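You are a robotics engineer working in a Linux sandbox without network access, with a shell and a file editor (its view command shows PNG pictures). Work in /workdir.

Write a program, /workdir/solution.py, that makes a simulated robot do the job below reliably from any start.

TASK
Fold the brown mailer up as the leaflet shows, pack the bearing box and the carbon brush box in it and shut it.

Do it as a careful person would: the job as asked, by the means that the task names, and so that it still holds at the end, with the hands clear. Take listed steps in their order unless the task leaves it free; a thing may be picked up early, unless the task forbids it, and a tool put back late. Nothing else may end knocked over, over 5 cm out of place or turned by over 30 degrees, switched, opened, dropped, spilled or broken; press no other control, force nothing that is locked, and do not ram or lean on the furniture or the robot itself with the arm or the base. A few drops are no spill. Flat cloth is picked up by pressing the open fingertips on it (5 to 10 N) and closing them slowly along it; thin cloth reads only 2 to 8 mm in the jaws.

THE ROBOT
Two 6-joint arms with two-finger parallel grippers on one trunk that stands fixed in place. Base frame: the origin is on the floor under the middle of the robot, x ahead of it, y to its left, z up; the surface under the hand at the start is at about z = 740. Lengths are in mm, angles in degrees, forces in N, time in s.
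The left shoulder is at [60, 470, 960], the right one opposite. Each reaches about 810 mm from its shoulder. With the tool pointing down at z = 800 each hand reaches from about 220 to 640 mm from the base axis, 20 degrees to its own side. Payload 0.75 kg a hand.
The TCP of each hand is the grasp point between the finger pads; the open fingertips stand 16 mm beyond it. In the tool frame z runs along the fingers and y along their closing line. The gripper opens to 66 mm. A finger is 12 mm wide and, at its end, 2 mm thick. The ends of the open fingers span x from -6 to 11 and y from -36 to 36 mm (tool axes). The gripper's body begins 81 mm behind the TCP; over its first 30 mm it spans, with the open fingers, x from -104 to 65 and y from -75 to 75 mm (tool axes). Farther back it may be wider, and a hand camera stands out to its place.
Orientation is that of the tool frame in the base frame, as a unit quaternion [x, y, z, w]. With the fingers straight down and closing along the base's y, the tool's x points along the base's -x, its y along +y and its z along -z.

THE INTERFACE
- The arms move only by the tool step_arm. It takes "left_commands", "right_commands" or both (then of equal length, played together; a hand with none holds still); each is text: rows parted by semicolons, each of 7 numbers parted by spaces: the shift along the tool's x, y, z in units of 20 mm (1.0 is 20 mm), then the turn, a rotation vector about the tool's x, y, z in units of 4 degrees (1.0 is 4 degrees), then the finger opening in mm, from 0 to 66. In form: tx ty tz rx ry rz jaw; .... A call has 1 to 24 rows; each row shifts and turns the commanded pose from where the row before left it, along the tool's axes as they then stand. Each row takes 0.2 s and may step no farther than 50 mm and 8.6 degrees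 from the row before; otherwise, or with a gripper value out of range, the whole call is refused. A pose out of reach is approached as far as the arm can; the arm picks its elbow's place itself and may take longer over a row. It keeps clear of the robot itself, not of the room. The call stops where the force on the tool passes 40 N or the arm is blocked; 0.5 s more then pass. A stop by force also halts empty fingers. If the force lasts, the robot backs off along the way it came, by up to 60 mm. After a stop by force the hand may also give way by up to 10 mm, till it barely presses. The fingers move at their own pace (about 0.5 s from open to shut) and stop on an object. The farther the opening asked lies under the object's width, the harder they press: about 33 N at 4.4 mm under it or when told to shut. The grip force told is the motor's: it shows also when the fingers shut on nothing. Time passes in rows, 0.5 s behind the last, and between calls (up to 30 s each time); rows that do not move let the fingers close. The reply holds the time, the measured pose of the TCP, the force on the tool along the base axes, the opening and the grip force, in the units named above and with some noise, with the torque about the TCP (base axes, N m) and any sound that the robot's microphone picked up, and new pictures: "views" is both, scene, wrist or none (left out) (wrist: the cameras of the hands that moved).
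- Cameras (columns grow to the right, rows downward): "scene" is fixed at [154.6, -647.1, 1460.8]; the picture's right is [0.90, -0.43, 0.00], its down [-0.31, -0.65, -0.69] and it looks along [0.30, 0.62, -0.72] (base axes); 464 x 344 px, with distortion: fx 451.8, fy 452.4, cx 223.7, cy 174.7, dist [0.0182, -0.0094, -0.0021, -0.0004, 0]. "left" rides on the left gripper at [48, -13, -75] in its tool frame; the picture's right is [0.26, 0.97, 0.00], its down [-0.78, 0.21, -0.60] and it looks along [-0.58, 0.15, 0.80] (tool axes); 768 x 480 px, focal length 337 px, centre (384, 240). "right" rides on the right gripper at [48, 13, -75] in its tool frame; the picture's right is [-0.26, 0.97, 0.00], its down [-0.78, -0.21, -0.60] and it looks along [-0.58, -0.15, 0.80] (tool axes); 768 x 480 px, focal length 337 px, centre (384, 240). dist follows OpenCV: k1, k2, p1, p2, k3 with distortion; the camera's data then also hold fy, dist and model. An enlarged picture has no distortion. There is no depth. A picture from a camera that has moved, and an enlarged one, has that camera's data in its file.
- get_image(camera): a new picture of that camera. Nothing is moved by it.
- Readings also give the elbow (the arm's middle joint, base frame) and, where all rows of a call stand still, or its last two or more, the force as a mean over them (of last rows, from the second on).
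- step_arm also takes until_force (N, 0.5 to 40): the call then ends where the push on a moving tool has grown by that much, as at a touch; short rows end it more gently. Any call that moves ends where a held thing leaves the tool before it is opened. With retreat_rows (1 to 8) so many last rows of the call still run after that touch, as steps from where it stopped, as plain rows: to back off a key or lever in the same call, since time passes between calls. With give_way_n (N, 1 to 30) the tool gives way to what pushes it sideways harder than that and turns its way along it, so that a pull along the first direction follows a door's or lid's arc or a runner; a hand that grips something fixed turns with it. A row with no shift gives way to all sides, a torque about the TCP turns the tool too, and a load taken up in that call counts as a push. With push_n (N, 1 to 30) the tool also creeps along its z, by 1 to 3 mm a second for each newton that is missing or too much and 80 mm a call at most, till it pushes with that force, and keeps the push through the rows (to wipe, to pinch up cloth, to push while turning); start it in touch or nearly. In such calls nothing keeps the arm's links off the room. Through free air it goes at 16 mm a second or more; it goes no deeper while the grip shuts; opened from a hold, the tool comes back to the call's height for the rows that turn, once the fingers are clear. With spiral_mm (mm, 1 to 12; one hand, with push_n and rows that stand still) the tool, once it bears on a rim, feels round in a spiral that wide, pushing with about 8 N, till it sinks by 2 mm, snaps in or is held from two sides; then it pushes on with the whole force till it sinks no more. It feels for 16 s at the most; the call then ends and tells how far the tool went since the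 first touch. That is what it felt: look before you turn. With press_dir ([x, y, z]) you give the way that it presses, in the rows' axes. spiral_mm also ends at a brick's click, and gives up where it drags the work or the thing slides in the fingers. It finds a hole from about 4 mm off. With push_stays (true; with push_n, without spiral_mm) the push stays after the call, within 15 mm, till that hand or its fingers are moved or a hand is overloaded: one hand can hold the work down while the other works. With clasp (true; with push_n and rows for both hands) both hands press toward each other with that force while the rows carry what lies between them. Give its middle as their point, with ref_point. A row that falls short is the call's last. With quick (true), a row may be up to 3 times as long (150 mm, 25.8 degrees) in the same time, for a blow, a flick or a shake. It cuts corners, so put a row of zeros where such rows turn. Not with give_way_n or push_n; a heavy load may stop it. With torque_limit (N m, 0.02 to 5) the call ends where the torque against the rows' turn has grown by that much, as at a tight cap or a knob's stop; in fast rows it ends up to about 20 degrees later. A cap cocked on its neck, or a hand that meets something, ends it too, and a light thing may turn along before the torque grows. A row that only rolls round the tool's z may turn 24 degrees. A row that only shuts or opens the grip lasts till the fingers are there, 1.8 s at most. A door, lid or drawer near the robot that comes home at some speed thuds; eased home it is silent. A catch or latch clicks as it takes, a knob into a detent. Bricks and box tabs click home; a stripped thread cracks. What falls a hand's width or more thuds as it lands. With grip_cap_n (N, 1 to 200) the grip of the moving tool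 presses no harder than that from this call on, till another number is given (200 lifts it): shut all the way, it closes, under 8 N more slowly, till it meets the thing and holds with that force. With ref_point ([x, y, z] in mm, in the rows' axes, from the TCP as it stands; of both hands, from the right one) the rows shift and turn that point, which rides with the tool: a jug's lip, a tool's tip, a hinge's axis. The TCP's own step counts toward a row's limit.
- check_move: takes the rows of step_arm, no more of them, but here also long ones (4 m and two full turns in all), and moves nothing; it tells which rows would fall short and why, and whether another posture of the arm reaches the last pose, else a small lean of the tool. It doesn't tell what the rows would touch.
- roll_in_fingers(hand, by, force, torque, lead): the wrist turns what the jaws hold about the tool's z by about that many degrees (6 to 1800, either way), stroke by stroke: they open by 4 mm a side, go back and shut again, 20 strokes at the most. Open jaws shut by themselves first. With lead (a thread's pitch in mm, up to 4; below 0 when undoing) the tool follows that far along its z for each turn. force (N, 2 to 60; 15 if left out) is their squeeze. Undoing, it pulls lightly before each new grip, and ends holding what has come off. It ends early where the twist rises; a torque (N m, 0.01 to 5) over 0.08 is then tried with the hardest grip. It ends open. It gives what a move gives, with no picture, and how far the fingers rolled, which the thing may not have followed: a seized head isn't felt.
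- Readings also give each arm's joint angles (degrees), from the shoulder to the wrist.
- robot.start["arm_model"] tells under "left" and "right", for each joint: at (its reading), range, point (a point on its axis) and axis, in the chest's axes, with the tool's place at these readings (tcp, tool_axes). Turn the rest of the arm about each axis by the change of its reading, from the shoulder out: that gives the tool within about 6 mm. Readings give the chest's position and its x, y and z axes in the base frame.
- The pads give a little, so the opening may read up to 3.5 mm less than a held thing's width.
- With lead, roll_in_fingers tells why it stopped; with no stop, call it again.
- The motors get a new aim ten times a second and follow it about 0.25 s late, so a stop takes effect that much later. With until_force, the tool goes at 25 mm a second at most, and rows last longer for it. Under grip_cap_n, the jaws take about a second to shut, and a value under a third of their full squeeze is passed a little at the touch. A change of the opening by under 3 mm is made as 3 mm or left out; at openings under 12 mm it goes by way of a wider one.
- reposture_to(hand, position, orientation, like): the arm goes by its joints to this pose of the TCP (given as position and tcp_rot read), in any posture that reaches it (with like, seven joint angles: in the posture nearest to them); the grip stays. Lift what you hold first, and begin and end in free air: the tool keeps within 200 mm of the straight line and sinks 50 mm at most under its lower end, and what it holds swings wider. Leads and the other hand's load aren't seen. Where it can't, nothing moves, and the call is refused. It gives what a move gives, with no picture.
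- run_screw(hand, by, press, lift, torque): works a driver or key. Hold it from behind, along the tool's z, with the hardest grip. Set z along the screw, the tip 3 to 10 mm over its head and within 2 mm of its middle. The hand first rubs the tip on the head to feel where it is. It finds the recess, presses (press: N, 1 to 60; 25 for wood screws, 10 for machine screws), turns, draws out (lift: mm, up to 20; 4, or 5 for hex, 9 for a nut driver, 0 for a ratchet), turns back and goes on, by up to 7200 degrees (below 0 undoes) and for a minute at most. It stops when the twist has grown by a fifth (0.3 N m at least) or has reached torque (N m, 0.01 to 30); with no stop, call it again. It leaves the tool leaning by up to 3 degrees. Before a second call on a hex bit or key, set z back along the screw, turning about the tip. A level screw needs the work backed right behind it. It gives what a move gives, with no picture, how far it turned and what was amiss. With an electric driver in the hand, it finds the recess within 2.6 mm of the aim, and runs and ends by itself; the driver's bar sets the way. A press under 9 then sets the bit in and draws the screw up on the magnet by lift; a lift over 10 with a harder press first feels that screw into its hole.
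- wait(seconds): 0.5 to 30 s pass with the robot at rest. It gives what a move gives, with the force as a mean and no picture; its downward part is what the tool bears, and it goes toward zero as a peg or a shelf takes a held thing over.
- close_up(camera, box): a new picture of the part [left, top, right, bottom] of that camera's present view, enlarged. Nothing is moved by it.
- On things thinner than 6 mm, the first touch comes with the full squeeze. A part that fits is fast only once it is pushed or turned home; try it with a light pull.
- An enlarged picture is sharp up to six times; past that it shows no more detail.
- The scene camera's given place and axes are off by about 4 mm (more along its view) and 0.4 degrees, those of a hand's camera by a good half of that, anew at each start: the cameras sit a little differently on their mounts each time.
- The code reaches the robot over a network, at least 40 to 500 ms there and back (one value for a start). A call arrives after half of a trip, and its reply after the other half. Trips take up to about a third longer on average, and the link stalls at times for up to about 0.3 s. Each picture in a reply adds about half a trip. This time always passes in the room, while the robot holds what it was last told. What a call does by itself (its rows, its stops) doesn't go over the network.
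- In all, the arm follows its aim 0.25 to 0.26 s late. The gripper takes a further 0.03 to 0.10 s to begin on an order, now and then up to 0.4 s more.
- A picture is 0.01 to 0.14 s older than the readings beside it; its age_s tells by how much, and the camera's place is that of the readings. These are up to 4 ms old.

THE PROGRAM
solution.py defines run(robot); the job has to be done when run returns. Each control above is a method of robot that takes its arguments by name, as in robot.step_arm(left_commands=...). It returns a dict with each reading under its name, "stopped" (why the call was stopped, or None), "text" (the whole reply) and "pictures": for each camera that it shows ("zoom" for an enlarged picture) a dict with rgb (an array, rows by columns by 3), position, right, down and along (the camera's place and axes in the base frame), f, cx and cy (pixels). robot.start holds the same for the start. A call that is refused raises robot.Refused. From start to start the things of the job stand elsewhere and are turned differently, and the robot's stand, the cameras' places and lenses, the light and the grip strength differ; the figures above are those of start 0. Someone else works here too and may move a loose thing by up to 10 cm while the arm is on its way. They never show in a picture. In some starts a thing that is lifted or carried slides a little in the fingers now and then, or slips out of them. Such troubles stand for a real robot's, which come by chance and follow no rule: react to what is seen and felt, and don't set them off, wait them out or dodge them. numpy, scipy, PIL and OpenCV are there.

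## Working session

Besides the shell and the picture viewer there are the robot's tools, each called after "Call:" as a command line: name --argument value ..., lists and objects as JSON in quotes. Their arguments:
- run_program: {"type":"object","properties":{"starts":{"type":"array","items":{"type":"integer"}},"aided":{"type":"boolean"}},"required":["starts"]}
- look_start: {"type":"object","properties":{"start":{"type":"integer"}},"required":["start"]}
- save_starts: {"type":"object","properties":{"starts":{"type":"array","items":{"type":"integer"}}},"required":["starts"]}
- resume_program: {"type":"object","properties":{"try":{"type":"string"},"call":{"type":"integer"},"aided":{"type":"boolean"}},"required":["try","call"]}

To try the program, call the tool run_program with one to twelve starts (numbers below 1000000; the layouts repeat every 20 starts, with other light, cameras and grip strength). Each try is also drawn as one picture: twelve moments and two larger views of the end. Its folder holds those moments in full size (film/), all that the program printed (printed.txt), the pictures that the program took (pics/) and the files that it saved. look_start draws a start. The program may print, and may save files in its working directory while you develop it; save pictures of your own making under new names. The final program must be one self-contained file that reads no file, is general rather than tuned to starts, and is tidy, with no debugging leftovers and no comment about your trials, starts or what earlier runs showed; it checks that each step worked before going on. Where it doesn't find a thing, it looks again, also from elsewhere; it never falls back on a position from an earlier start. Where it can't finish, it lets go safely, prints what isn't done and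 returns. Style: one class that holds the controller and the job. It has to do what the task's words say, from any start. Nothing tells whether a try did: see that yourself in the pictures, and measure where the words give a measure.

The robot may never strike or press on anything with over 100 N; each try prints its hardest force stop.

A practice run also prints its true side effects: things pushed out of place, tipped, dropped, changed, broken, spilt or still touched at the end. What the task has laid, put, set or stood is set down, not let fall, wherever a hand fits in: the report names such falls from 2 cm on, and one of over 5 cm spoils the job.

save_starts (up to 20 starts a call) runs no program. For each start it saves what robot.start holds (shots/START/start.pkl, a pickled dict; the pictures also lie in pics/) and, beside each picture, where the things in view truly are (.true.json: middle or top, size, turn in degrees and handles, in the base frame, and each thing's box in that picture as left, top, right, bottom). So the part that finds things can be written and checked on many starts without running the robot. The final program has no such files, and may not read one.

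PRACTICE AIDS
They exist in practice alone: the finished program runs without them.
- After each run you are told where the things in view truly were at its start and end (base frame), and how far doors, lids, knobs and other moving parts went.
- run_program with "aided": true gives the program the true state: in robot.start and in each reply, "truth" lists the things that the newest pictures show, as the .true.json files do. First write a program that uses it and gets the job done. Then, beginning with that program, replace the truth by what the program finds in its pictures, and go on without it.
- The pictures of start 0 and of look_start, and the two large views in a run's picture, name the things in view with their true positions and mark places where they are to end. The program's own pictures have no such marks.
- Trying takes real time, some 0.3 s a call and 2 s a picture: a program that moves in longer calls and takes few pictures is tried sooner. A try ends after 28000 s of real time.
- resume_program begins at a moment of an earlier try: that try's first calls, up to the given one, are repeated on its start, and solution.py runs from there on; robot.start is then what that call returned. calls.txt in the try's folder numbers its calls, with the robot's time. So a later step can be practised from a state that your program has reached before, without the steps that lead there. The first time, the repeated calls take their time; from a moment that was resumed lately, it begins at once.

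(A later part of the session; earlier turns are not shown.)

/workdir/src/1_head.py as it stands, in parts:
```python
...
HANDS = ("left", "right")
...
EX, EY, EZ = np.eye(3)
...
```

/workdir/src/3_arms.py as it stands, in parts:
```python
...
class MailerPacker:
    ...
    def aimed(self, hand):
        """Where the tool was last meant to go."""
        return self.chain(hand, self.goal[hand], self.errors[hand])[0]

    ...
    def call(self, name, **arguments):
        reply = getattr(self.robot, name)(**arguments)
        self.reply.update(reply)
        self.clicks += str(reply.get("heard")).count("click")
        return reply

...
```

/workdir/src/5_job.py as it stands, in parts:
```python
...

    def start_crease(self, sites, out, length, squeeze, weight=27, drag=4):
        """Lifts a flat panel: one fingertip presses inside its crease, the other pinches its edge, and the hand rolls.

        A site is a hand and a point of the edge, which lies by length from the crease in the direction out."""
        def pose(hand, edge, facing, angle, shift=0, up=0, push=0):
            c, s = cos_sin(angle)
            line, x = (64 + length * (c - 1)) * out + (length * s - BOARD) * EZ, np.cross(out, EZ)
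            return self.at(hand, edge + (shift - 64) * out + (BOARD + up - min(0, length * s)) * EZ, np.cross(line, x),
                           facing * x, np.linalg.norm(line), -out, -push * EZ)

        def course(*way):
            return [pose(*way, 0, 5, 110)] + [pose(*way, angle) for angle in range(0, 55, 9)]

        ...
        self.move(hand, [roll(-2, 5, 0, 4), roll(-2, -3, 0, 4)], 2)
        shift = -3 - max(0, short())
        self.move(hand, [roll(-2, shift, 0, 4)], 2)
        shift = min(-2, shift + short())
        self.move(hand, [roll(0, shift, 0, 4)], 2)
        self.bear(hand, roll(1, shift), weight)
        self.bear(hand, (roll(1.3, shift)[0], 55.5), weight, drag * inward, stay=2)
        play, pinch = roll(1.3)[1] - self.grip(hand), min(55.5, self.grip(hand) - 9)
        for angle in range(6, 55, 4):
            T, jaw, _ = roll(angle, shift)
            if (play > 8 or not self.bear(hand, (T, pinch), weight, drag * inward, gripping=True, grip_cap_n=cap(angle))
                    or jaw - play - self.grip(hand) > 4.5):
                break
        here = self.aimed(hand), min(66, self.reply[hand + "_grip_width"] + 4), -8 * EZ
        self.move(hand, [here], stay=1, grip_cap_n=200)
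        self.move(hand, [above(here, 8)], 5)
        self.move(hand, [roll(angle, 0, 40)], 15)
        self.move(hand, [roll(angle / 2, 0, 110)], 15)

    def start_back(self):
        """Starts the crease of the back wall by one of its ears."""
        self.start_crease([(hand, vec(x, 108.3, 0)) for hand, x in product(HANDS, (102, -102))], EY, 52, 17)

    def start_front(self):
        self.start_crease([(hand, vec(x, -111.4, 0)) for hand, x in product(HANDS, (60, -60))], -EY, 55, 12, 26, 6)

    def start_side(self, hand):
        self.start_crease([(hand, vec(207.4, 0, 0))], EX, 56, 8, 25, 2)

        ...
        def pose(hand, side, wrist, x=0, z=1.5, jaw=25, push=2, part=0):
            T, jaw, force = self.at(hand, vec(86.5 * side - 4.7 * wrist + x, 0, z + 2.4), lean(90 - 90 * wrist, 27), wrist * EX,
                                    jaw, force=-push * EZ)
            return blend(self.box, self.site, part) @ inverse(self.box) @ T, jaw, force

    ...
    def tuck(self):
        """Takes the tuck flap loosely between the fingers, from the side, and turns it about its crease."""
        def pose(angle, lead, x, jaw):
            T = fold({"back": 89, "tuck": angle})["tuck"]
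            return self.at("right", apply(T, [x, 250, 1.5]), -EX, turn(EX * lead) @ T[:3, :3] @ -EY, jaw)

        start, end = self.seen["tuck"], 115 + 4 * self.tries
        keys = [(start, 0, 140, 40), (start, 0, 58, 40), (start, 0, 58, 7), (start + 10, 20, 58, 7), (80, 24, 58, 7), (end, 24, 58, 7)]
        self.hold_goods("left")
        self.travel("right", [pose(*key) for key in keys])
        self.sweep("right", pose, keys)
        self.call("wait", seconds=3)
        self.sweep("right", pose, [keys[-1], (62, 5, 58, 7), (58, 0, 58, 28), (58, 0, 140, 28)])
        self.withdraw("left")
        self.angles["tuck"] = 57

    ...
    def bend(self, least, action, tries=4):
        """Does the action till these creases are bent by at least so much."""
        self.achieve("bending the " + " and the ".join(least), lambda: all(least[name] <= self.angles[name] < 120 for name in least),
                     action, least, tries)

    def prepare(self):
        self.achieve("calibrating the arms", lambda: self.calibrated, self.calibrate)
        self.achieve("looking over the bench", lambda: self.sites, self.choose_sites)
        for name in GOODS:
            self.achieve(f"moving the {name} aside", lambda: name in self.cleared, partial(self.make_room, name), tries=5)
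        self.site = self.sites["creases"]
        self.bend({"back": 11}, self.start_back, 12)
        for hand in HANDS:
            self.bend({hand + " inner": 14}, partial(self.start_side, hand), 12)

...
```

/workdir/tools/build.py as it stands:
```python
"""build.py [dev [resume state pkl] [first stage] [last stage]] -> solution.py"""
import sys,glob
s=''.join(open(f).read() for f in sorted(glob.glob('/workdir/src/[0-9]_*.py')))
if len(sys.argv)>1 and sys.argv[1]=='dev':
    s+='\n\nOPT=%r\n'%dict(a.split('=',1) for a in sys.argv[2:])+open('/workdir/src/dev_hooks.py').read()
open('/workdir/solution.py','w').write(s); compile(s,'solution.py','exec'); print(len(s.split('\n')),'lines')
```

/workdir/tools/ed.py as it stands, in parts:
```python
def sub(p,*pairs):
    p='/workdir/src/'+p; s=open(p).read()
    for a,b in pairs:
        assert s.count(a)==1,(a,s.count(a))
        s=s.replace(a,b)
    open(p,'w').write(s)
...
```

```bash
cd /workdir; cat src/3_arms.py
```

```text
# -------------------------------------------------------------------- the robot

class MailerPacker:
    """The controller of both arms and the job.

    A waypoint is a frame of the tool in the base frame, the opening that the jaws are told, and a force to push with.
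    """

    def __init__(self, robot):
        self.robot, self.reply, self.model = robot, dict(robot.start), {}
        chest = vec(0, 0, round(robot.start["chest position"][2]))
        for hand in HANDS:
            arm = robot.start["arm_model"][hand]
            self.model[hand] = dict(zero=np.array(arm["at"])[JOINTS], range=np.array(arm["range"])[JOINTS],
                                    points=np.array(arm["point"])[JOINTS] + chest, axes=[unit(arm["axis"][j]) for j in JOINTS],
                                    tool=frame(square(np.array(arm["tool_axes"]).T), arm["tcp"] + chest))
        self.errors = {hand: np.zeros(len(ARM_SPREAD)) for hand in HANDS}
        self.bias = {hand: np.zeros(6) for hand in HANDS}
        self.way = {hand: np.zeros(6) for hand in HANDS}
        self.jaw = {hand: 66.0 for hand in HANDS}
        self.command, self.goal, self.sprung, self.force = {}, {}, {}, {}
        self.halt()
        self.box, self.site, self.sites, self.lead, self.bench = on_bench(370, 0, -90), None, {}, None, []
        self.angles = dict.fromkeys(MAILER["panels"], 0.0)
        self.seen, self.rocked = dict(self.angles), False
        self.grey, self.views, self.parked, self.goods = {}, {}, {}, {}
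        self.calibrated, self.cleared, self.pressed, self.clicks, self.tries = False, set(), set(), 0, 0

    # ---------------------------------------------------------------- the arms' model

    def chain(self, hand, q, errors=None):
        """The tool's frame, the joints' axes and points on them: as the motors reckon, or with the arm's errors."""
        model, T, axes, points = self.model[hand], np.eye(4), np.zeros((6, 3)), np.zeros((6, 3))
        if errors is not None:
            q, middle = q + errors[:6], frame(p=(350, 0, 800))
            T = middle @ nudge(errors[6:12]) @ inverse(middle)
        for j, (axis, point) in enumerate(zip(model["axes"], model["points"])):
            if errors is not None and j in (2, 4):
                T = T @ frame(p=unit(point - model["points"][j // 2]) * errors[17 + j // 2])
            axes[j], points[j] = T[:3, :3] @ axis, apply(T, point)
            T = T @ about(axis, point, q[j] - model["zero"][j])
        return T @ model["tool"], axes, points

    def solve(self, hand, T, q, margin=6):
        """Joint readings near q that truly bring the tool to T and keep that margin from their stops, or None."""
        low, high = self.model[hand]["range"].T
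        for _ in range(40):
            now, axes, points = self.chain(hand, q, self.errors[hand])
            miss = np.r_[T[:3, 3] - now[:3, 3], 3 * turn_of(T[:3, :3] @ now[:3, :3].T)]
            if np.abs(miss).max() < 0.02:
                return q if np.all((q > low + margin) & (q < high - margin)) else None
            J = np.c_[np.radians(np.cross(axes, now[:3, 3] - points)), 3 * axes].T
            step = np.linalg.solve(J.T @ J + 1e-3 * np.eye(6), J.T @ miss)
            q = q + step * min(1, 15 / np.abs(step).max())
        return None

    def joints(self, hand):
        """The joint readings, sharpened by the finer reading of the tool's place."""
        q = np.array(self.reply[hand + "_joint angles"])[JOINTS]
        T, axes, points = self.chain(hand, q)
        J = np.radians(np.cross(axes, T[:3, 3] - points))
        return q + J @ np.linalg.solve(J.T @ J + 6 * np.eye(3), np.array(self.reply[hand + "_position"]) - T[:3, 3])

    def tool(self, hand):
        """Where the tool truly is."""
        return self.chain(hand, self.joints(hand), self.errors[hand])[0]

    def aimed(self, hand):
        """Where the tool was last meant to go."""
        return self.chain(hand, self.goal[hand], self.errors[hand])[0]

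    def eye(self, hand, q, errors):
        return self.chain(hand, q, errors)[0] @ nudge(errors[12:18]) @ MOUNT[hand]

    def order(self, hand, q, force):
        """Makes q the arm's goal; gives the command that brings it there against its weight, its friction and a push."""
        T, axes, points = self.chain(hand, q)

        def levers(at):
            return np.cross(axes, at - points) / 1000

        masses = (1.0, 1, points[1:3].mean(0)), (0.94, 2, points[2:5:2].mean(0)), (1.125, 5, apply(T, [-10, 0, -110]))
        weight = sum((np.arange(6) <= joint) * -9.81 * kg * levers(at)[:, 2] for kg, joint, at in masses)
        push = levers(apply(T, TIP)) @ force
        sprung = q + push / STIFFNESS
        self.way[hand] = np.clip(self.way[hand] + (sprung - self.sprung[hand]) / 0.06, -1, 1)
        self.goal[hand], self.sprung[hand], self.force[hand] = q, sprung, force
        friction = self.way[hand] * (FRICTION[0] + FRICTION[1] * np.abs(weight - push))
        reading = force + np.linalg.lstsq(np.c_[levers(apply(T, TIP)), axes], friction * STIFFNESS, rcond=0.01)[0][:3]
        excess = np.clip((np.linalg.norm(reading) - MOST_READING) / (np.linalg.norm(force) + 1e-9), 0, 0.5)
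        return self.chain(hand, sprung + friction - excess * push / STIFFNESS - SAG[0] - SAG[1] * weight - self.bias[hand])[0]

    # ---------------------------------------------------------------- moving

    def call(self, name, **arguments):
        reply = getattr(self.robot, name)(**arguments)
        self.reply.update(reply)
        self.clicks += str(reply.get("heard")).count("click")
        return reply

    def halt(self):
        """After a stop, both arms hold the pose that they are in."""
        for hand in HANDS:
            self.sprung[hand], self.way[hand] = self.joints(hand), np.zeros(6)
            self.command[hand] = self.order(hand, self.sprung[hand], NO_FORCE)

    def swing(self, hand, q):
        """Goes by the joints to q."""
        start, before = self.goal[hand], self.command[hand]
        T = self.command[hand] = self.order(hand, q, NO_FORCE)
        try:
            reply = self.call("reposture_to", hand=hand, position=T[:3, 3].tolist(), orientation=to_quaternion(T[:3, :3]).tolist(),
                              like=np.insert(q, 2, 0).tolist())
        except self.robot.Refused:
            self.command[hand] = before
            self.play({hand: [(row, self.jaw[hand], NO_FORCE) for row in np.linspace(start, q, int(np.abs(q - start).max() / 4) + 2)]})
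            return
        if reply["stopped"]:
            self.halt()
            raise Failed(f"the {hand} arm was stopped: {reply['stopped']}")

    def track(self, hand, waypoints, step):
        """Rows of joint readings, jaw and force along straight lines through the waypoints."""
        q, here, before, rows = self.goal[hand], self.aimed(hand), self.force[hand], []
        for T, jaw, force in waypoints:
            gap = offset_of(inverse(here) @ T)
            count = int(np.ceil(max(np.linalg.norm(gap[:3]) / step, np.linalg.norm(gap[3:]) / min(5.0, step * 0.6),
                                    np.linalg.norm(force - before) / 6, 1e-3)))
            for part in np.linspace(0, 1, count + 1)[1:]:
                after = self.solve(hand, blend(here, T, part), q, 2)
                if after is None or np.abs(after - q).max() > 60:
                    raise Failed(f"the {hand} hand can't reach {np.round(T[:3, 3])}")
                rows += [(row, jaw, before + (force - before) * part)
                         for row in np.linspace(q, after, int(np.abs(after - q).max() / 12) + 2)[1:]]
                q = after
            here, before = T, force
        return rows

    def play(self, tracks, gripping=False, patience=3, **options):
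        """Runs the tracks of one hand or both; when gripping, only as long as the hold lasts. Tells if they ran to their end."""
        texts, sources, commands = {hand: [] for hand in tracks}, [], []
        for k in range(max(map(len, tracks.values()))):
            orders = {}
            for hand, rows in tracks.items():
                q, self.jaw[hand], force = rows[min(k, len(rows) - 1)]
                orders[hand] = self.order(hand, q, force)
            gaps = np.array([offset_of(inverse(self.command[hand]) @ T) for hand, T in orders.items()])
            for left in range(int((np.linalg.norm(gaps.reshape(-1, 2, 3), axis=2) / (48, 8.2)).max()) + 1, 0, -1):
                for hand, T in orders.items():
                    after = blend(self.command[hand], T, 1 / left)
                    gap, self.command[hand] = offset_of(inverse(self.command[hand]) @ after), after
                    texts[hand].append(" ".join(f"{value:.5f}" for value in (*gap[:3] / 20, *gap[3:] / 4, self.jaw[hand])))
                sources.append(k)
                commands.append(dict(self.command))
        for k in range(0, len(sources), 24):
            reply = self.call("step_arm", **{hand + "_commands": ";".join(rows[k:k + 24]) for hand, rows in texts.items()}, **options)
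            if not reply["stopped"]:
                if "out of reach" in reply["text"]:
                    self.halt()
                    self.command = commands[:k + 24][-1]
                    raise Failed("a move was out of reach")
                continue
            holds = {hand: [(self.goal[hand], self.jaw[hand], self.force[hand])] for hand in set(HANDS) - set(tracks) if self.force[hand].any()}
            self.halt()
            if holds:
                self.play(holds)
            row, slipped = re.search(r"row (\d+)", reply["stopped"]), "left the tool" in reply["stopped"]
            if slipped and gripping:
                return False
            if not (row and patience and (slipped or any(f"({hand} hand)" in reply["stopped"] for hand in holds))):
                raise Failed(f"a move was stopped: {reply['stopped']}")
            done = sources[k + int(row[1]) - 1]
            return self.play({hand: rows[min(done, len(rows) - 1):] for hand, rows in tracks.items()}, gripping, patience - 1, **options)
        return True

    def move(self, hand, waypoints, step=25, stay=0, **options):
        """Moves a hand through the waypoints by so many mm a row, and stays at the last one for so many rows."""
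        rows = self.track(hand, waypoints, step)
        return self.play({hand: rows + rows[-1:] * stay}, **options)

    def sweep(self, hand, pose, keys, step=10):
        """Moves a hand through the waypoints that pose makes of rows of numbers, which pass evenly through the keys."""
        for a, b in zip(keys, keys[1:]):
            self.move(hand, [pose(*row) for row in np.linspace(a, b, 5)[1:]], step)

    def settle(self, hand):
        """In free air: learns the joints' bias and corrects until the fingertips are where they were meant to be."""
        goal = self.goal[hand]
        for _ in range(3):
            if np.linalg.norm(apply(self.tool(hand) - self.aimed(hand), TIP)) < 0.8:
                return
            q = self.sprung[hand] = self.joints(hand)
            self.bias[hand] = np.clip(self.bias[hand] + 0.3 * np.clip(q - goal, -0.3, 0.3), -0.25, 0.25)
            self.play({hand: [(goal, self.jaw[hand], NO_FORCE)]})

    def bear(self, hand, waypoint, weight, along=NO_FORCE, **options):
        """Goes to the waypoint bearing down with that weight, and corrects the push by what the last move felt."""
        push, felt = -self.force[hand][2], self.reply[hand + "_force"][2]
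        push = np.clip(push + 0.6 * (weight - felt), weight - 7, weight + 11) if push else 0.8 * weight
        return self.move(hand, [(*waypoint[:2], along - push * EZ)], 2.5, **options)

    def press(self, hand, waypoint, most):
        """Pushes down harder until the fingertips are as low as the waypoint."""
        T, jaw, force = waypoint
        for _ in range(5):
            high = apply(self.tool(hand) - T, TIP)[2]
            if high < 1 or force[2] <= -most:
                return
            force = vec(*force[:2], max(-most, force[2] - min(1.3 * high, 7)))
            self.move(hand, [(T, jaw, force)])

    def withdraw(self, hand):
        """Stops pushing, lifts the fingertips a little and draws them back."""
        here = self.aimed(hand), self.jaw[hand], NO_FORCE
        self.move(hand, [here, above(here, 12)], 5)
        self.move(hand, [above(here, 50, 70)])

    def grip(self, hand):
        """The width of what the jaws squeeze; 0 if they don't."""
        return self.reply[hand + "_grip_width"] if self.reply[hand + "_finger_force"] > 1.5 else 0

    # ---------------------------------------------------------------- finding ways

    def at(self, hand, tip, z, x, jaw=0.0, finger=None, force=NO_FORCE):
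        """Waypoint with a fingertip at tip, all in the mailer's frame; finger points to the side of the one that is meant."""
        mirror = vec(SIDE[hand], 1, 1)
        R = aim(mirror * z, mirror * x)
        point = TIP + (0 if finger is None else EY * np.sign(R[:, 1] @ (mirror * finger)) * jaw / 2)
        return self.box @ frame(R, mirror * tip - R @ point), jaw, self.box[:3, :3] @ (mirror * force)

    def point(self, hand, tip, azimuth, tilt, roll=0, force=NO_FORCE):
        """Waypoint with the shut fingertips at tip and the wrist toward azimuth; unrolled, the camera is underneath."""
        z = lean(azimuth, tilt)
        return self.at(hand, tip, z, turn(-z * roll) @ heading(azimuth, 90), force=force)

    def posture(self, hand, waypoints, margin=6):
        """Joint readings at the first waypoint from which the arm can pass through them all, or None."""
        T, side = waypoints[0][0], SIDE[hand]
        _, shoulder, elbow, _, wrist, _ = self.model[hand]["points"]
        upper, fore, line = np.linalg.norm(elbow - shoulder), np.linalg.norm(wrist - elbow), apply(T, WRIST) - shoulder
        length, level = min(np.linalg.norm(line), upper + fore - 1), unit(np.cross(EZ, line))
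        dip = np.arccos(min(1, (length ** 2 + fore ** 2 - upper ** 2) / (2 * length * fore)))
        forearm = turn(level * np.degrees(dip)) @ unit(line)
        hinge = unit(np.cross(forearm, T[:3, 2]))
        roll, pitch = side * angle_from(level, hinge, forearm), angle_from(forearm, T[:3, 2], hinge)
        spin = side * angle_from(hinge, T[:3, 1], T[:3, 2])
        for flip in (0, 180) if abs(roll) < 100 else (180, 0):
            q = first = self.solve(hand, T, vec(45, 30, 100, wrap(roll + flip), -pitch if flip else pitch, wrap(spin + flip)), margin)
            for waypoint in waypoints[1:]:
                q = None if q is None else self.solve(hand, waypoint[0], q, margin)
            if q is not None:
                return first
        return None

    def strain(self, hand, waypoints):
        """By how many mm the waypoints overstretch the arm or bring the gripper too near the robot's stand."""
        frames = [waypoint[0] for waypoint in waypoints]
        reach = max(np.linalg.norm((apply(T, WRIST) - self.model[hand]["points"][0])[:2]) for T in frames)
        return max(reach - 540, 16 - min((apply(T, BODY)[:, ::2] - STAND).max(1).min() for T in frames))

    def best_way(self, ways, course):
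        """Of the ways (hand first) to run a course, the one that strains the arm least."""
        for margin, way in product((6, 2.5), sorted(ways, key=lambda way: self.strain(way[0], course(*way)))):
            if self.posture(way[0], course(*way), margin) is not None:
                return way
        raise Failed("no hand can reach the work")

    def obstacles(self, hand):
        """Points on the mailer, as last seen and as it is expected, and points on the other arm."""
        T, _, joints = self.chain(OTHER[hand], self.goal[OTHER[hand]], self.errors[OTHER[hand]])
        return np.r_[apply(self.box, np.unique(np.r_[surface(self.seen), surface(self.angles)].round(), axis=0)),
                     apply(T, SHELL), np.linspace(joints[2], joints[4], 12)]

    def room(self, hand, q, points):
        """How far the arm at q keeps from what lies on the bench, and from each of the points."""
        T, _, joints = self.chain(hand, q, self.errors[hand])
        wrist, forearm, local = joints[4], joints[2] - joints[4], apply(inverse(T), points)[:, None]
        gripper = np.linalg.norm(local - np.clip(local, BLOCKS[:, ::2], BLOCKS[:, 1::2]), axis=2).min(1)
        along = np.clip((points - wrist) @ forearm / (forearm @ forearm), 0, 1)
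        arm = np.linalg.norm(points - wrist - along[:, None] * forearm, axis=1) - 40
        return np.r_[apply(T, SHELL)[:, 2].min() - TABLE - 30, np.minimum(gripper, arm)]

    def travel(self, hand, waypoints):
        """Swings to the first of the waypoints, if need be by way of places higher up and farther out, and sets the jaws."""
        start, goal, obstacles = self.goal[hand], self.posture(hand, waypoints), self.obstacles(hand)
        goal = self.posture(hand, waypoints, 2.5) if goal is None else goal
        if goal is None:
            raise Failed(f"the {hand} hand can't reach its work")
        need = np.minimum(28, np.minimum(self.room(hand, start, obstacles), self.room(hand, goal, obstacles)) - 4)

        def detours(q):
            T = self.chain(hand, q, self.errors[hand])[0]
            found = [self.solve(hand, frame(p=(x, -SIDE[hand] * y, z)) @ T, q)
                     for x, y, z in ((0, 0, 70), (-20, 100, 50), (-50, 50, 160), (-30, 210, 110))]
            return [[]] + [[q] for q in found if q is not None]

        def risk(route):
            legs = [np.linspace(a, b, int(np.abs(b - a).max() / 5) + 2) for a, b in zip([start] + route, route)]
            return sum(max(0, (need - self.room(hand, q, obstacles)).max()) ** 2 for q in np.concatenate(legs))

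        least, route = risk([goal]), [goal]
        if least > 4:
            for other in sorted((a + b + [goal] for a, b in product(detours(start), detours(goal))), key=len)[1:]:
                least, route = min((least, route), (risk(other), other), key=lambda found: found[0])
                if least <= 4:
                    break
        self.parked.pop(hand, None)
        for q in route:
            self.swing(hand, q)
        if self.jaw[hand] != waypoints[0][1]:
            self.move(hand, waypoints[:1], stay=2)
```

```bash
cd /workdir; cat tools/cr3.py; cat /tmp/cr4.py; python3 /tmp/cr4.py 088 2>&1 | head -120
```

```text
"""cr3.py RUN names: all widths in each start_crease"""
import sys,re; A=sys.argv[1:]; sys.argv=['x']
exec(open('/workdir/tools/lg.py').read().split("if __name__")[0])
for d in sorted(glob.glob(f'/workdir/runs/{A[0]}*')):
    L=load(d.split('/')[-1]); txt=open(d+'/dev.txt').read()+'\n[99999] end'
    for m in re.finditer(r'\[(\d+)\] start_(?:crease|wall|back|front|side)(?: left| right)? (\w+) try(\d+)(.*?)(?=\n\[(\d+)\])',txt,re.S):
        if m[2] not in A[1:]: continue
        E=[e for e in L if int(m[1])<e['n']<int(m[5]) and e['name']=='step_arm']
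        h='left' if 'left_commands' in E[0]['args'] else 'right'
        P=[e for e in E if e['force'][h][2]<-15 and e['force'][h][:2].any()]
        if not P: continue
        B=inverse(P[0]['box']); r=re.search(' '+m[2]+r'-?\d+',m[4]); k=[e['n'] for e in E].index(P[-1]['n'])
        er=lambda e:B[:3,:3]@apply(e['tool'][h]-e['aimed'][h],TIP)
        print(d[-2:].strip('t'),m[2],m[3],h[0],'w',' '.join(f"{e['reply'][h+'_grip_width']:.1f}" for e in P[::2]+P[-1:]),'g',' '.join(f"{e['reply'][h+'_finger_force']:.0f}" for e in P[7:]),'|',' '.join(f"{e['reply'][h+'_grip_width']:.0f}{f(er(e))}" for e in [P[-1]]+E[k+1:k+3]),r[0] if r else 'LOST')
"""cr3.py RUN names: all widths in each start_crease"""
import sys,re; A=sys.argv[1:]; sys.argv=['x']
exec(open('/workdir/tools/lg.py').read().split("if __name__")[0])
for d in sorted(glob.glob(f'/workdir/runs/{A[0]}*')):
    L=load(d.split('/')[-1]); txt=open(d+'/dev.txt').read()+'\n[99999] end'
    for m in re.finditer(r'\[(\d+)\] start_(?:crease|wall|back|front|side)(?: left| right)? (\w+) try(\d+)(.*?)(?=\n\[(\d+)\])',txt,re.S):
        if m[2] not in A[1:]: continue
        E=[e for e in L if int(m[1])<e['n']<int(m[5]) and e['name']=='step_arm']
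        h='left' if 'left_commands' in E[0]['args'] else 'right'
        P=[e for e in E if e['force'][h][2]<-15 and e['force'][h][:2].any()]
        if len(P)<11: continue
        B=inverse(P[0]['box']); r=re.search(' '+m[2]+r'-?\d+',m[4]); k=[e['n'] for e in E].index(P[-1]['n'])
        er=lambda e:B[:3,:3]@apply(e['tool'][h]-e['aimed'][h],TIP)
        print(d[-2:].strip('t'),m[2],m[3],h[0],'w',' '.join(f"{e['reply'][h+'_grip_width']:.1f}" for e in P[8:]),r[0] if r else 'LOST')
```

```bash
cd /workdir; cat src/dev_hooks.py; grep -n "UNDER_LID" -A2 src/1_head.py | head; ls
```

```text
import os, pickle, time
NAMES = {'front wall': 'front', 'back wall': 'back', 'lid': 'lid', 'tuck flap': 'tuck'}
for s_ in HANDS:
    NAMES.update({s_ + ' ' + a: s_ + ' ' + b for a, b in (('front ear', 'front ear'), ('back ear', 'back ear'), ('outer wall', 'outer'), ('wall top', 'top'), ('inner wall', 'inner'), ('lid wing', 'wing'))})
NAMES = {'brown mailer ' + k: v for k, v in NAMES.items()}
def short(n): return ''.join(w[0] for w in n.split()) if ' ' in n else n[0].upper()
def fmt(v, n=0): return '(' + ','.join(f'{x:.{n}f}' for x in v) + ')'
def note(*a):
    with open('dev.txt', 'a') as f: _print(*a, file=f)
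_print = print
def print(*a):
    note('PRINT', *a); _print(*a)
class Dev(MailerPacker):
    worked = None; ncall = 0; W = np.eye(4); stage = ''; op = ''; depth = 0
    def call(s, name, **a):
        try: r = super().call(name, **a)
        except s.robot.Refused as e: note('REFUSED', name, fmt(a.get('like', [])), e); raise
        s.ncall += 1
        for t in r.get('truth') or []:
            if r.get('pictures'): s.truth[t['name']] = dict(t, call=s.ncall)
        if 'out of reach' in r.get('text', ''): note('  ', s.ncall, r['text'][r['text'].index('out of reach'):][:200].split('\n')[0])
        if r.get('heard') or r.get('stopped'): note('  ', s.ncall, r.get('heard') or '', r.get('stopped') or '')
        with open('log.pkl', 'ab') as f:
            pickle.dump(dict(n=s.ncall, name=name, op=s.op, args=a, reply={k: v for k, v in r.items() if k not in ('pictures', 'text', 'truth')}, box=s.box, goal=dict(s.goal), force=dict(s.force),
                             tool={h: s.tool(h) for h in HANDS}, aimed={h: s.aimed(h) for h in HANDS}, jaw=dict(s.jaw)), f)
        return r
    def save(s, rgb, kind, **meta):
        os.makedirs('my', exist_ok=True); f = f'my/{s.ncall:04d}_{kind}'
        cv2.imwrite(f + '.jpg', np.ascontiguousarray(np.asarray(rgb)[:, :, ::-1]).astype(np.uint8), [cv2.IMWRITE_JPEG_QUALITY, 97, cv2.IMWRITE_JPEG_SAMPLING_FACTOR, cv2.IMWRITE_JPEG_SAMPLING_FACTOR_444])
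        pickle.dump(dict(meta, box=s.box, angles=dict(s.angles), seen=dict(s.seen), truth=dict(s.truth), W=s.W, op=s.op, n=s.ncall, worked=s.worked, parked=list(s.parked), goods=dict(s.goods)), open(f + '.pkl', 'wb'))
    def picture(s, hand):
        v = super().picture(hand); s.save(v['rgb'], hand, view={k: x for k, x in v.items() if k != 'rgb'}, q=s.joints(hand), errors=s.errors[hand], tool=s.tool(hand)); return v
    def true_place(s, name='brown mailer'):
        t = s.truth[name]; return s.W @ on_bench(*t['centre'][:2], t['yaw'])
    def peek(s, tag=''):
        c = s.scene; v = dict(c, eye=frame(square(np.array([c['right'], c['down'], c['along']]).T), c['position'])); P = apply(s.box, (0, 20, 50)); u = project(v, P); w = 230 * c['f'] / np.linalg.norm(P - v['eye'][:3, 3])
        r = s.call('close_up', camera='scene', box=[int(x) for x in (max(0, u[0] - w), max(0, u[1] - w * .75), min(464, u[0] + w), min(344, u[1] + w * .75))])
        s.save(r['pictures']['zoom']['rgb'], 'zoom')
        if s.truth:
            B = inverse(s.box); t = s.truth['brown mailer']
            note('   peek', s.ncall, tag, ' '.join(f"{short(v)}{s.truth[k]['now']:.0f}" for k, v in NAMES.items() if s.truth.get(k, {}).get('call') == s.ncall), 'box', fmt(np.array(place_of(B @ s.true_place()))), 'tilt', t['tilt'],
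                 *[f"{h[0]}F{fmt(B[:3, :3] @ s.reply[h + '_force'])} w{s.reply[h + '_grip_width']:.0f} err{fmt(B[:3, :3] @ apply(s.tool(h) - s.aimed(h), TIP))}" for h in HANDS if h not in s.parked])
    def sweep(s, hand, pose, keys, step=10):
        if s.op not in OPT.get('peek', '').split(','): return super().sweep(hand, pose, keys, step)
        for a, b in zip(keys, keys[1:]): super().sweep(hand, pose, [a, b], step); s.peek(fmt(b[:5]))
    def calibrate(s):
        super().calibrate()
        if s.truth: s.W = np.eye(4); s.W = s.box @ inverse(s.true_place())
        note('  errors', fmt(s.errors['left'], 1), fmt(s.errors['right'], 1), 'W', fmt(place_of(s.W), 1))
    def look(s, worked=()):
        n0 = s.ncall; expected = dict(s.angles); trouble = None
        s.worked = list(worked)
        try: super().look(worked)
        except Failed as e:
            if not OPT.get('truth'): raise
            note('  LOOK FAILED'); s.survey(); s.box = s.true_place()
        s.worked = None
        text = f'  look {s.ncall} t{s.reply["time_s"]:.0f} ' + fmt(place_of(s.box)) + (' off' + fmt(place_of(inverse(s.true_place()) @ s.box), 1) if s.truth else '')
        text += ' ROCKED' * s.rocked
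        for k, v in NAMES.items():
            t = s.truth.get(k); fresh = t and t['call'] > n0
            if v in worked or (fresh and abs(t['now'] - s.angles[v]) > 4) or (not fresh and abs(expected[v] - s.angles[v]) > 4): text += f" {short(v)}{s.angles[v]:.0f}" + (f"/{t['now']:.0f}" if fresh else '/?')
        note(text)
    def spot_note(s, name):
        if s.goods.get(name) is not None and name in s.truth:
            d = np.array(place_of(inverse(s.true_place(name)) @ s.goods[name])); d[2] = (d[2] + 45) % 90 - 45
            note('  ', name, fmt(place_of(s.goods[name])), 'off', fmt(d, 1), 'age', s.ncall - s.truth[name]['call'])
    def find(s, name): super().find(name); s.spot_note(name)
    def is_packed(s, name):
        ok = super().is_packed(name)
        note('   packed?', name, ok, 'truly', fmt(place_of(inverse(s.box) @ s.true_place(name)), 1) if name in s.truth else ''); s.spot_note(name); return ok
    def choose_sites(s): super().choose_sites(); note('   lead', s.lead)
    def attempt(s, action, worked=()):
        s.op = getattr(action, 'func', action).__name__
        d = {k: v for k, v in s.__dict__.items() if k not in ('robot', 'views', 'bench')}; d['reply'] = {k: v for k, v in s.reply.items() if k != 'pictures'}
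        os.makedirs('state', exist_ok=True); pickle.dump(d, open(f'state/{s.ncall}.pkl', 'wb'))
        note(f'[{s.ncall}]', s.op, *[a for a in getattr(action, 'args', ()) if isinstance(a, str)], *[short(w) for w in worked], f'try{s.tries}')
        super().attempt(action, worked)
STAGES = ['prepare', 'raise_walls', 'turn_ears_in', 'roll_sides', 'pack', 'close']
def staged(name):
    def f(s):
        if s.stage and STAGES.index(name) < STAGES.index(s.stage): return
        if STAGES.index(name) > STAGES.index(OPT.get('last', 'close')): raise Failed('dev stop')
        s.stage = name; getattr(MailerPacker, name)(s)
    return f
for n_ in STAGES: setattr(Dev, n_, staged(n_))
def run(robot):
    t = time.process_time()
    if OPT.get('resume'):
        folder, n = next(r.split('/') for r in OPT['resume'].split(',') if r.split('/')[0].split('_')[1] == os.getcwd().split('_')[-1])
        s = Dev.__new__(Dev); s.__dict__.update(pickle.load(open(f'/workdir/runs/{folder}/state/{n}.pkl', 'rb')))
        s.robot = robot; s.reply.update(robot.start); s.bench = []
        for k, v in MailerPacker(type('R', (), dict(start=pickle.load(open('/workdir/shots/17/start.pkl', 'rb'))))).__dict__.items(): s.__dict__.setdefault(k, v)
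        s.survey()
    else:
        s = Dev(robot); s.truth = {t['name']: dict(t, call=0) for t in robot.start.get('truth', [])}; s.scene = {k: v for k, v in robot.start['pictures']['scene'].items() if k != 'rgb'}
    try:
        exec(OPT.get('do', 's.run()'))
    except Exception:
        import traceback; print(traceback.format_exc()[-900:])
    note('cpu', round(time.process_time() - t), 'time', s.reply['time_s'], 'calls', s.ncall)
256:UNDER_LID = [(5, 115, 119, 10, 50, 0, 0, 0), (20, 115, 116, 18, 62, 0, 0, 0), (35, 112, 100, 23, 75, 0, 0, 0),
257-             (55, 110, 74, 24, 82, -35, 0, 0), (75, 88, 57, 30, 82, -25, 1, 1)]
258-
dev
exp
pics
runs
shots
solution.py
src
start0
tools
view
```

```bash
cd /workdir; python3 /tmp/cr4.py 088 B F | head -70; python3 /tmp/cr4.py 088 li ri | head -40
```

```text
60 B 0 r w 62.3 61.6 60.9 60.2 57.4 56.7  B15
61 B 0 l w 62.1 61.5 60.9 60.0 58.8 57.3  B17
61 F 0 l w 62.4 61.8 56.1  F15
62 B 0 r w 62.2 61.8 61.0 60.3 58.1 56.2  B16
62 F 1 r w 58.5 58.1 57.7 57.0 56.2 54.8  F29
63 B 0 r w 62.0 61.2 60.8 60.0 58.0 56.8  B17
63 F 1 r w 55.5 55.2 54.8 53.8 53.2 51.5  F31
64 B 0 l w 62.0 61.6 60.8 60.1 57.3 54.6 LOST
65 B 0 l w 62.1 61.6 61.0 60.2 59.1 57.2  B16
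65 F 0 r w 61.8 61.3 60.5 59.4 57.5 56.2  F24
66 B 0 r w 62.3 61.9 61.2 60.4 57.8 57.0  B16
66 F 0 r w 62.3 61.6 59.3 57.8 56.6 56.2  F23
67 B 2 l w 62.1 61.3 60.8 59.9 56.4 55.1 LOST
68 B 0 l w 62.2 61.5 60.9 60.3 56.7 54.8 LOST
69 B 1 r w 57.4 56.9 56.4 55.9  B15
71 B 0 r w 62.1 61.8 61.0 60.2 56.4 54.3 LOST
78 B 0 l w 61.9 61.3 60.7 60.1 59.2 56.7  B17
78 F 0 l w 61.1 60.1 59.6 59.2 58.0 56.5  F23
60 li 0 l w 62.3 61.2 59.8 57.7 57.0 56.3  li12
60 ri 0 r w 61.2 58.4 58.1 56.7 56.3 53.2  ri13
60 ri 1 r w 57.7 57.0 56.3  ri22
61 li 0 l w 62.4 62.1 60.9 58.8 57.6 57.0  li16
61 ri 0 r w 61.2 60.6 60.0 57.9 56.4 55.8  ri20
62 li 0 l w 62.2 61.4 59.9 58.5 57.0 56.2  li21
62 ri 0 r w 62.9 61.8 61.4 59.9 58.5 56.6  ri21
63 li 0 l w 62.0 61.5 60.2 58.8 57.2 56.5  li19
63 ri 0 r w 60.0 59.8 58.8 58.2 56.8 55.2  ri21
65 li 0 l w 61.0 60.5 59.7 59.1 58.1 56.4  li21
65 ri 0 r w 61.6 61.0 60.5 59.4 58.6 57.5  ri21
66 li 0 l w 62.3 61.2 60.0 56.6 56.2 52.8  li9
66 ri 0 r w 62.3 61.2 60.0 57.0 56.2 55.9  ri14
69 li 0 l w 61.4 60.0 58.8 57.1 54.5  li6
69 ri 0 r w 62.9 61.7 60.0 58.3 56.6 56.2  ri19
78 li 0 l w 60.3 59.6 59.0 58.6 57.1 55.6  li16
78 ri 0 r w 63.0 61.7 60.3 59.6 58.2 56.7  ri20
```

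```bash
cd /workdir; cat > /tmp/e1.py <<'EOF'
exec(open('/workdir/tools/ed.py').read())
sub('5_job.py',
 ("def start_crease(self, sites, out, length, squeeze, weight=27, drag=4):", "def start_crease(self, sites, out, length, end, squeeze, weight, drag):"),
 ("[pose(*way, angle) for angle in range(0, 55, 9)]", "[pose(*way, angle) for angle in np.linspace(0, end, 7)]"),
 ("for angle in range(6, 55, 4):", "for angle in range(6, end + 1, 4):"),
 ("""                break
        here = self.aimed(hand), min(66""", """                break
        else:
            self.call("wait", seconds=3)
        here = self.aimed(hand), min(66"""),
 ("product(HANDS, (102, -102))], EY, 52, 17)", "product(HANDS, (102, -102))], EY, 52, 46, 17, 27, 4)"),
 ("-EY, 55, 12, 26, 6)", "-EY, 55, 46, 12, 26, 6)"),
 ("EX, 56, 8, 25, 2)", "EX, 56, 54, 8, 25, 2)"),
 ('self.bend({"back": 11}', 'self.bend({"back": 10}'),
)
EOF
cat tools/ed.py; python3 /tmp/e1.py; python3 tools/build.py dev last=raise_walls
```

```text
def sub(p,*pairs):
    p='/workdir/src/'+p; s=open(p).read()
    for a,b in pairs:
        assert s.count(a)==1,(a,s.count(a))
        s=s.replace(a,b)
    open(p,'w').write(s)
def block(p,start,end,new):
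    """replaces from start up to (not including) end"""
    p='/workdir/src/'+p; s=open(p).read(); assert s.count(start)==1,(start,s.count(start)); i=s.index(start); j=s.index(end,i+1) if end else len(s)
    open(p,'w').write(s[:i]+new+s[j:])
1548 lines
```

Call:
run_program --starts '[64,67,68,71,51,70,72,73,74,75,76,77]' --aided true

```text
start 64: the program ran to its end; ended at 699 s after 486 calls; force stops 0; side effects: none; picture: runs/089_start64/film.png
truly, at the start (base frame, mm): brown mailer middle [352.0, 74.0, 741.0], turned -85.0 degrees; bearing box middle [453.0, 258.0, 749.0], turned 11.0 degrees; brown mailer inside top [356.0, 74.0, 743.0], turned -85.0 degrees; carbon brush box middle [388.0, -243.0, 748.0], turned -110.0 degrees; brown mailer left wall top middle [340.0, 226.0, 741.0], turned to 0.0 degrees (shut 90.0, open 0.0); brown mailer left inner wall middle [338.0, 256.0, 741.0], turned to 0.0 degrees (shut 90.0, open 0.0); brown mailer left outer wall middle [343.0, 195.0, 741.0], turned to -0.0 degrees (shut 90.0, open 0.0); brown mailer left back ear middle [426.0, 195.0, 741.0], turned to 0.0 degrees (shut 90.0, open 0.0); brown mailer right front ear middle [279.0, -47.0, 741.0], turned to -0.0 degrees (shut 90.0, open 0.0); brown mailer left front ear middle [261.0, 182.0, 741.0], turned to -0.0 degrees (shut 90.0, open 0.0); brown mailer right outer wall middle [362.0, -47.0, 741.0], turned to -0.0 degrees (shut 90.0, open 0.0); brown mailer right wall top middle [364.0, -77.0, 741.0], turned to 0.0 degrees (shut 90.0, open 0.0); brown mailer right inner wall middle [367.0, -107.0, 741.0], turned to 0.0 degrees (shut 90.0, open 0.0); brown mailer front wall middle [269.0, 68.0, 741.0], turned to 0.0 degrees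 (shut 90.0, open 0.0); brown mailer left lid wing middle [511.0, 189.0, 741.0], turned to 0.0 degrees (shut 90.0, open 0.0); brown mailer back wall middle [436.0, 81.0, 741.0], turned to -0.0 degrees (shut 90.0, open 0.0)
truly, at the end (base frame, mm): brown mailer middle [394.0, 25.0, 742.0], turned -79.0 degrees; bearing box middle [383.0, 347.0, 749.0], turned 90.0 degrees; brown mailer inside top [398.0, 26.0, 743.0], turned -79.0 degrees; carbon brush box middle [391.0, -274.0, 748.0], turned -180.0 degrees; brown mailer left lid wing middle [429.0, 135.0, 853.0], turned to 8.6 degrees (shut 90.0, open 0.0); brown mailer right lid wing middle [469.0, -64.0, 853.0], turned to -0.0 degrees (shut 90.0, open 0.0); brown mailer left inner wall middle [361.0, 202.0, 752.0], turned to 23.6 degrees (shut 90.0, open 0.0); brown mailer right front ear middle [351.0, -98.0, 767.0], turned to -16.0 degrees (shut 90.0, open 0.0); brown mailer tuck flap middle [450.0, 36.0, 930.0], turned to -0.0 degrees (shut 90.0, open 0.0); brown mailer right inner wall middle [427.0, -152.0, 751.0], turned to 19.8 degrees (shut 90.0, open 0.0); brown mailer left front ear middle [310.0, 126.0, 767.0], turned to -16.0 degrees (shut 90.0, open 0.0); brown mailer left wall top middle [367.0, 175.0, 742.0], turned to 0.0 degrees (shut 90.0, open 0.0); brown mailer left back ear middle [438.0, 149.0, 768.0], turned to -20.5 degrees (shut 90.0, open 0.0); brown mailer right wall top middle [422.0, -124.0, 742.0], turned to 0.7 degrees (shut 90.0, open 0.0); brown mailer left outer wall middle [372.0, 144.0, 742.0], turned to 0.0 degrees (shut 90.0, open 0.0); green plug middle [348.0, -418.0, 770.0], turned -90.0 degrees
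truly, parts that move: brown mailer left wall top turns from 90 (shut) to 0 (open) degrees: 0 at the start, -4.2 to 14.2 on the way, 0 at the end; brown mailer left inner wall turns from 90 (shut) to 0 (open) degrees: 0 at the start, -0.1 to 51.9 on the way, 23.6 at the end; brown mailer left outer wall turns from 90 (shut) to 0 (open) degrees: -0 at the start, -1.1 to 4.5 on the way, 0 at the end; brown mailer left back ear turns from 90 (shut) to 0 (open) degrees: 0 at the start, -45.5 to 9.2 on the way, -20.5 at the end; brown mailer right front ear turns from 90 (shut) to 0 (open) degrees: -0 at the start, -34 to 0.1 on the way, -16 at the end; brown mailer left front ear turns from 90 (shut) to 0 (open) degrees: -0 at the start, -34 to 1.7 on the way, -16 at the end; brown mailer right outer wall turns from 90 (shut) to 0 (open) degrees: -0 at the start, -0.2 to 3.7 on the way, -0 at the end; brown mailer right wall top turns from 90 (shut) to 0 (open) degrees: 0 at the start, 0 to 14.6 on the way, 0.7 at the end
Stopped, as dev stop. Not done: turning the ears in, rolling the side walls over, packing the two boxes, shutting the lid.

start 67: the program ran to its end; ended at 713 s after 499 calls; force stops 0; side effects: none; picture: runs/089_start67/film.png
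truly, at the start (base frame, mm): brown mailer middle [359.0, -31.0, 741.0], turned -83.0 degrees; bearing box middle [389.0, 297.0, 749.0], turned -65.0 degrees; brown mailer inside top [363.0, -31.0, 743.0], turned -83.0 degrees; carbon brush box middle [466.0, -324.0, 748.0], turned -35.0 degrees; brown mailer right front ear middle [290.0, -155.0, 741.0], turned to -0.0 degrees (shut 90.0, open 0.0); brown mailer right outer wall middle [373.0, -151.0, 741.0], turned to -0.0 degrees (shut 90.0, open 0.0); brown mailer right wall top middle [377.0, -182.0, 741.0], turned to 0.0 degrees (shut 90.0, open 0.0); brown mailer right inner wall middle [381.0, -212.0, 741.0], turned to 0.0 degrees (shut 90.0, open 0.0); brown mailer front wall middle [275.0, -41.0, 741.0], turned to 0.0 degrees (shut 90.0, open 0.0); brown mailer right back ear middle [454.0, -135.0, 741.0], turned to 0.0 degrees (shut 90.0, open 0.0); brown mailer left inner wall middle [337.0, 150.0, 741.0], turned to 0.0 degrees (shut 90.0, open 0.0); brown mailer left wall top middle [340.0, 120.0, 741.0], turned to 0.0 degrees (shut 90.0, open 0.0); brown mailer left outer wall middle [344.0, 89.0, 741.0], turned to -0.0 degrees (shut 90.0, open 0.0); brown mailer left front ear middle [263.0, 73.0, 741.0], turned to -0.0 degrees (shut 90.0, open 0.0); brown mailer left back ear middle [427.0, 93.0, 741.0], turned to 0.0 degrees (shut 90.0, open 0.0); brown mailer back wall middle [442.0, -21.0, 741.0], turned to -0.0 degrees (shut 90.0, open 0.0)
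truly, at the end (base frame, mm): brown mailer middle [404.0, 31.0, 742.0], turned -80.0 degrees; bearing box middle [389.0, 297.0, 749.0], turned -65.0 degrees; brown mailer inside top [408.0, 31.0, 743.0], turned -80.0 degrees; carbon brush box middle [466.0, -324.0, 748.0], turned -35.0 degrees; brown mailer left lid wing middle [439.0, 140.0, 853.0], turned to 6.8 degrees (shut 90.0, open 0.0); brown mailer right lid wing middle [476.0, -61.0, 853.0], turned to 0.0 degrees (shut 90.0, open 0.0); brown mailer left inner wall middle [374.0, 208.0, 752.0], turned to 23.2 degrees (shut 90.0, open 0.0); brown mailer right front ear middle [357.0, -92.0, 767.0], turned to -22.1 degrees (shut 90.0, open 0.0); brown mailer tuck flap middle [457.0, 40.0, 930.0], turned to -0.0 degrees (shut 90.0, open 0.0); brown mailer right inner wall middle [434.0, -147.0, 752.0], turned to 21.8 degrees (shut 90.0, open 0.0); brown mailer left front ear middle [319.0, 131.0, 767.0], turned to -22.1 degrees (shut 90.0, open 0.0); brown mailer left wall top middle [379.0, 181.0, 742.0], turned to 0.5 degrees (shut 90.0, open 0.0); brown mailer left back ear middle [451.0, 153.0, 768.0], turned to -23.8 degrees (shut 90.0, open 0.0); brown mailer right wall top middle [429.0, -119.0, 742.0], turned to 0.8 degrees (shut 90.0, open 0.0); brown mailer left outer wall middle [384.0, 150.0, 742.0], turned to 0.0 degrees (shut 90.0, open 0.0); green plug middle [348.0, -418.0, 770.0], turned -90.0 degrees
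truly, parts that move: brown mailer right front ear turns from 90 (shut) to 0 (open) degrees: -0 at the start, -44.6 to 0.2 on the way, -22.1 at the end; brown mailer right outer wall turns from 90 (shut) to 0 (open) degrees: -0 at the start, -0.2 to 3.7 on the way, -0 at the end; brown mailer right wall top turns from 90 (shut) to 0 (open) degrees: 0 at the start, 0 to 14.9 on the way, 0.8 at the end; brown mailer right inner wall turns from 90 (shut) to 0 (open) degrees: 0 at the start, 0 to 50.3 on the way, 21.8 at the end; brown mailer front wall turns from 90 (shut) to 0 (open) degrees: 0 at the start, 0 to 150.9 on the way, 86.8 at the end; brown mailer right back ear turns from 90 (shut) to 0 (open) degrees: 0 at the start, -51.6 to 0.1 on the way, -23.8 at the end; brown mailer left inner wall turns from 90 (shut) to 0 (open) degrees: 0 at the start, 0 to 49.4 on the way, 23.2 at the end; brown mailer left wall top turns from 90 (shut) to 0 (open) degrees: 0 at the start, 0 to 14.7 on the way, 0.5 at the end
Stopped, as dev stop. Not done: turning the ears in, rolling the side walls over, packing the two boxes, shutting the lid.

start 68: the program ran to its end; ended at 1028 s after 574 calls; force stops 0; side effects: none; picture: runs/089_start68/film.png
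truly, at the start (base frame, mm): brown mailer middle [344.0, 108.0, 741.0], turned -94.0 degrees; bearing box middle [465.0, 312.0, 749.0], turned 37.0 degrees; brown mailer inside top [348.0, 108.0, 743.0], turned -94.0 degrees; carbon brush box middle [395.0, -195.0, 748.0], turned 63.0 degrees; brown mailer left inner wall middle [356.0, 290.0, 741.0], turned to 0.0 degrees (shut 90.0, open 0.0); brown mailer right inner wall middle [332.0, -74.0, 741.0], turned to 0.0 degrees (shut 90.0, open 0.0); brown mailer right wall top middle [334.0, -43.0, 741.0], turned to 0.0 degrees (shut 90.0, open 0.0); brown mailer left wall top middle [354.0, 260.0, 741.0], turned to 0.0 degrees (shut 90.0, open 0.0); brown mailer right outer wall middle [336.0, -13.0, 741.0], turned to -0.0 degrees (shut 90.0, open 0.0); brown mailer left back ear middle [434.0, 217.0, 741.0], turned to 0.0 degrees (shut 90.0, open 0.0); brown mailer left outer wall middle [352.0, 229.0, 741.0], turned to -0.0 degrees (shut 90.0, open 0.0); brown mailer right back ear middle [419.0, -12.0, 741.0], turned to 0.0 degrees (shut 90.0, open 0.0); brown mailer right front ear middle [254.0, -1.0, 741.0], turned to -0.0 degrees (shut 90.0, open 0.0); brown mailer left lid wing middle [518.0, 199.0, 741.0], turned to 0.0 degrees (shut 90.0, open 0.0); brown mailer left front ear middle [269.0, 228.0, 741.0], turned to -0.0 degrees (shut 90.0, open 0.0); brown mailer right lid wing middle [504.0, -5.0, 741.0], turned to 0.0 degrees (shut 90.0, open 0.0)
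truly, at the end (base frame, mm): brown mailer middle [386.0, 32.0, 741.0], turned -78.0 degrees; bearing box middle [465.0, 397.0, 749.0], turned 90.0 degrees; brown mailer inside top [390.0, 33.0, 743.0], turned -78.0 degrees; carbon brush box middle [533.0, -253.0, 748.0], turned 0.0 degrees; brown mailer left lid wing middle [423.0, 144.0, 853.0], turned to 1.3 degrees (shut 90.0, open 0.0); brown mailer right lid wing middle [465.0, -55.0, 853.0], turned to 0.1 degrees (shut 90.0, open 0.0); brown mailer left inner wall middle [349.0, 208.0, 752.0], turned to 23.2 degrees (shut 90.0, open 0.0); brown mailer tuck flap middle [446.0, 45.0, 930.0], turned to 0.0 degrees (shut 90.0, open 0.0); brown mailer right front ear middle [340.0, -89.0, 768.0], turned to -38.1 degrees (shut 90.0, open 0.0); green plug middle [348.0, -368.0, 770.0], turned -90.0 degrees; black plug middle [310.0, -368.0, 770.0], turned -90.0 degrees; brown mailer right inner wall middle [423.0, -144.0, 753.0], turned to 23.1 degrees (shut 90.0, open 0.0); brown plug middle [386.0, -368.0, 770.0], turned -90.0 degrees; brown mailer left back ear middle [425.0, 157.0, 767.0], turned to -15.2 degrees (shut 90.0, open 0.0); brown mailer left wall top middle [355.0, 181.0, 742.0], turned to 0.1 degrees (shut 90.0, open 0.0); brown mailer left front ear middle [295.0, 125.0, 768.0], turned to -38.1 degrees (shut 90.0, open 0.0)
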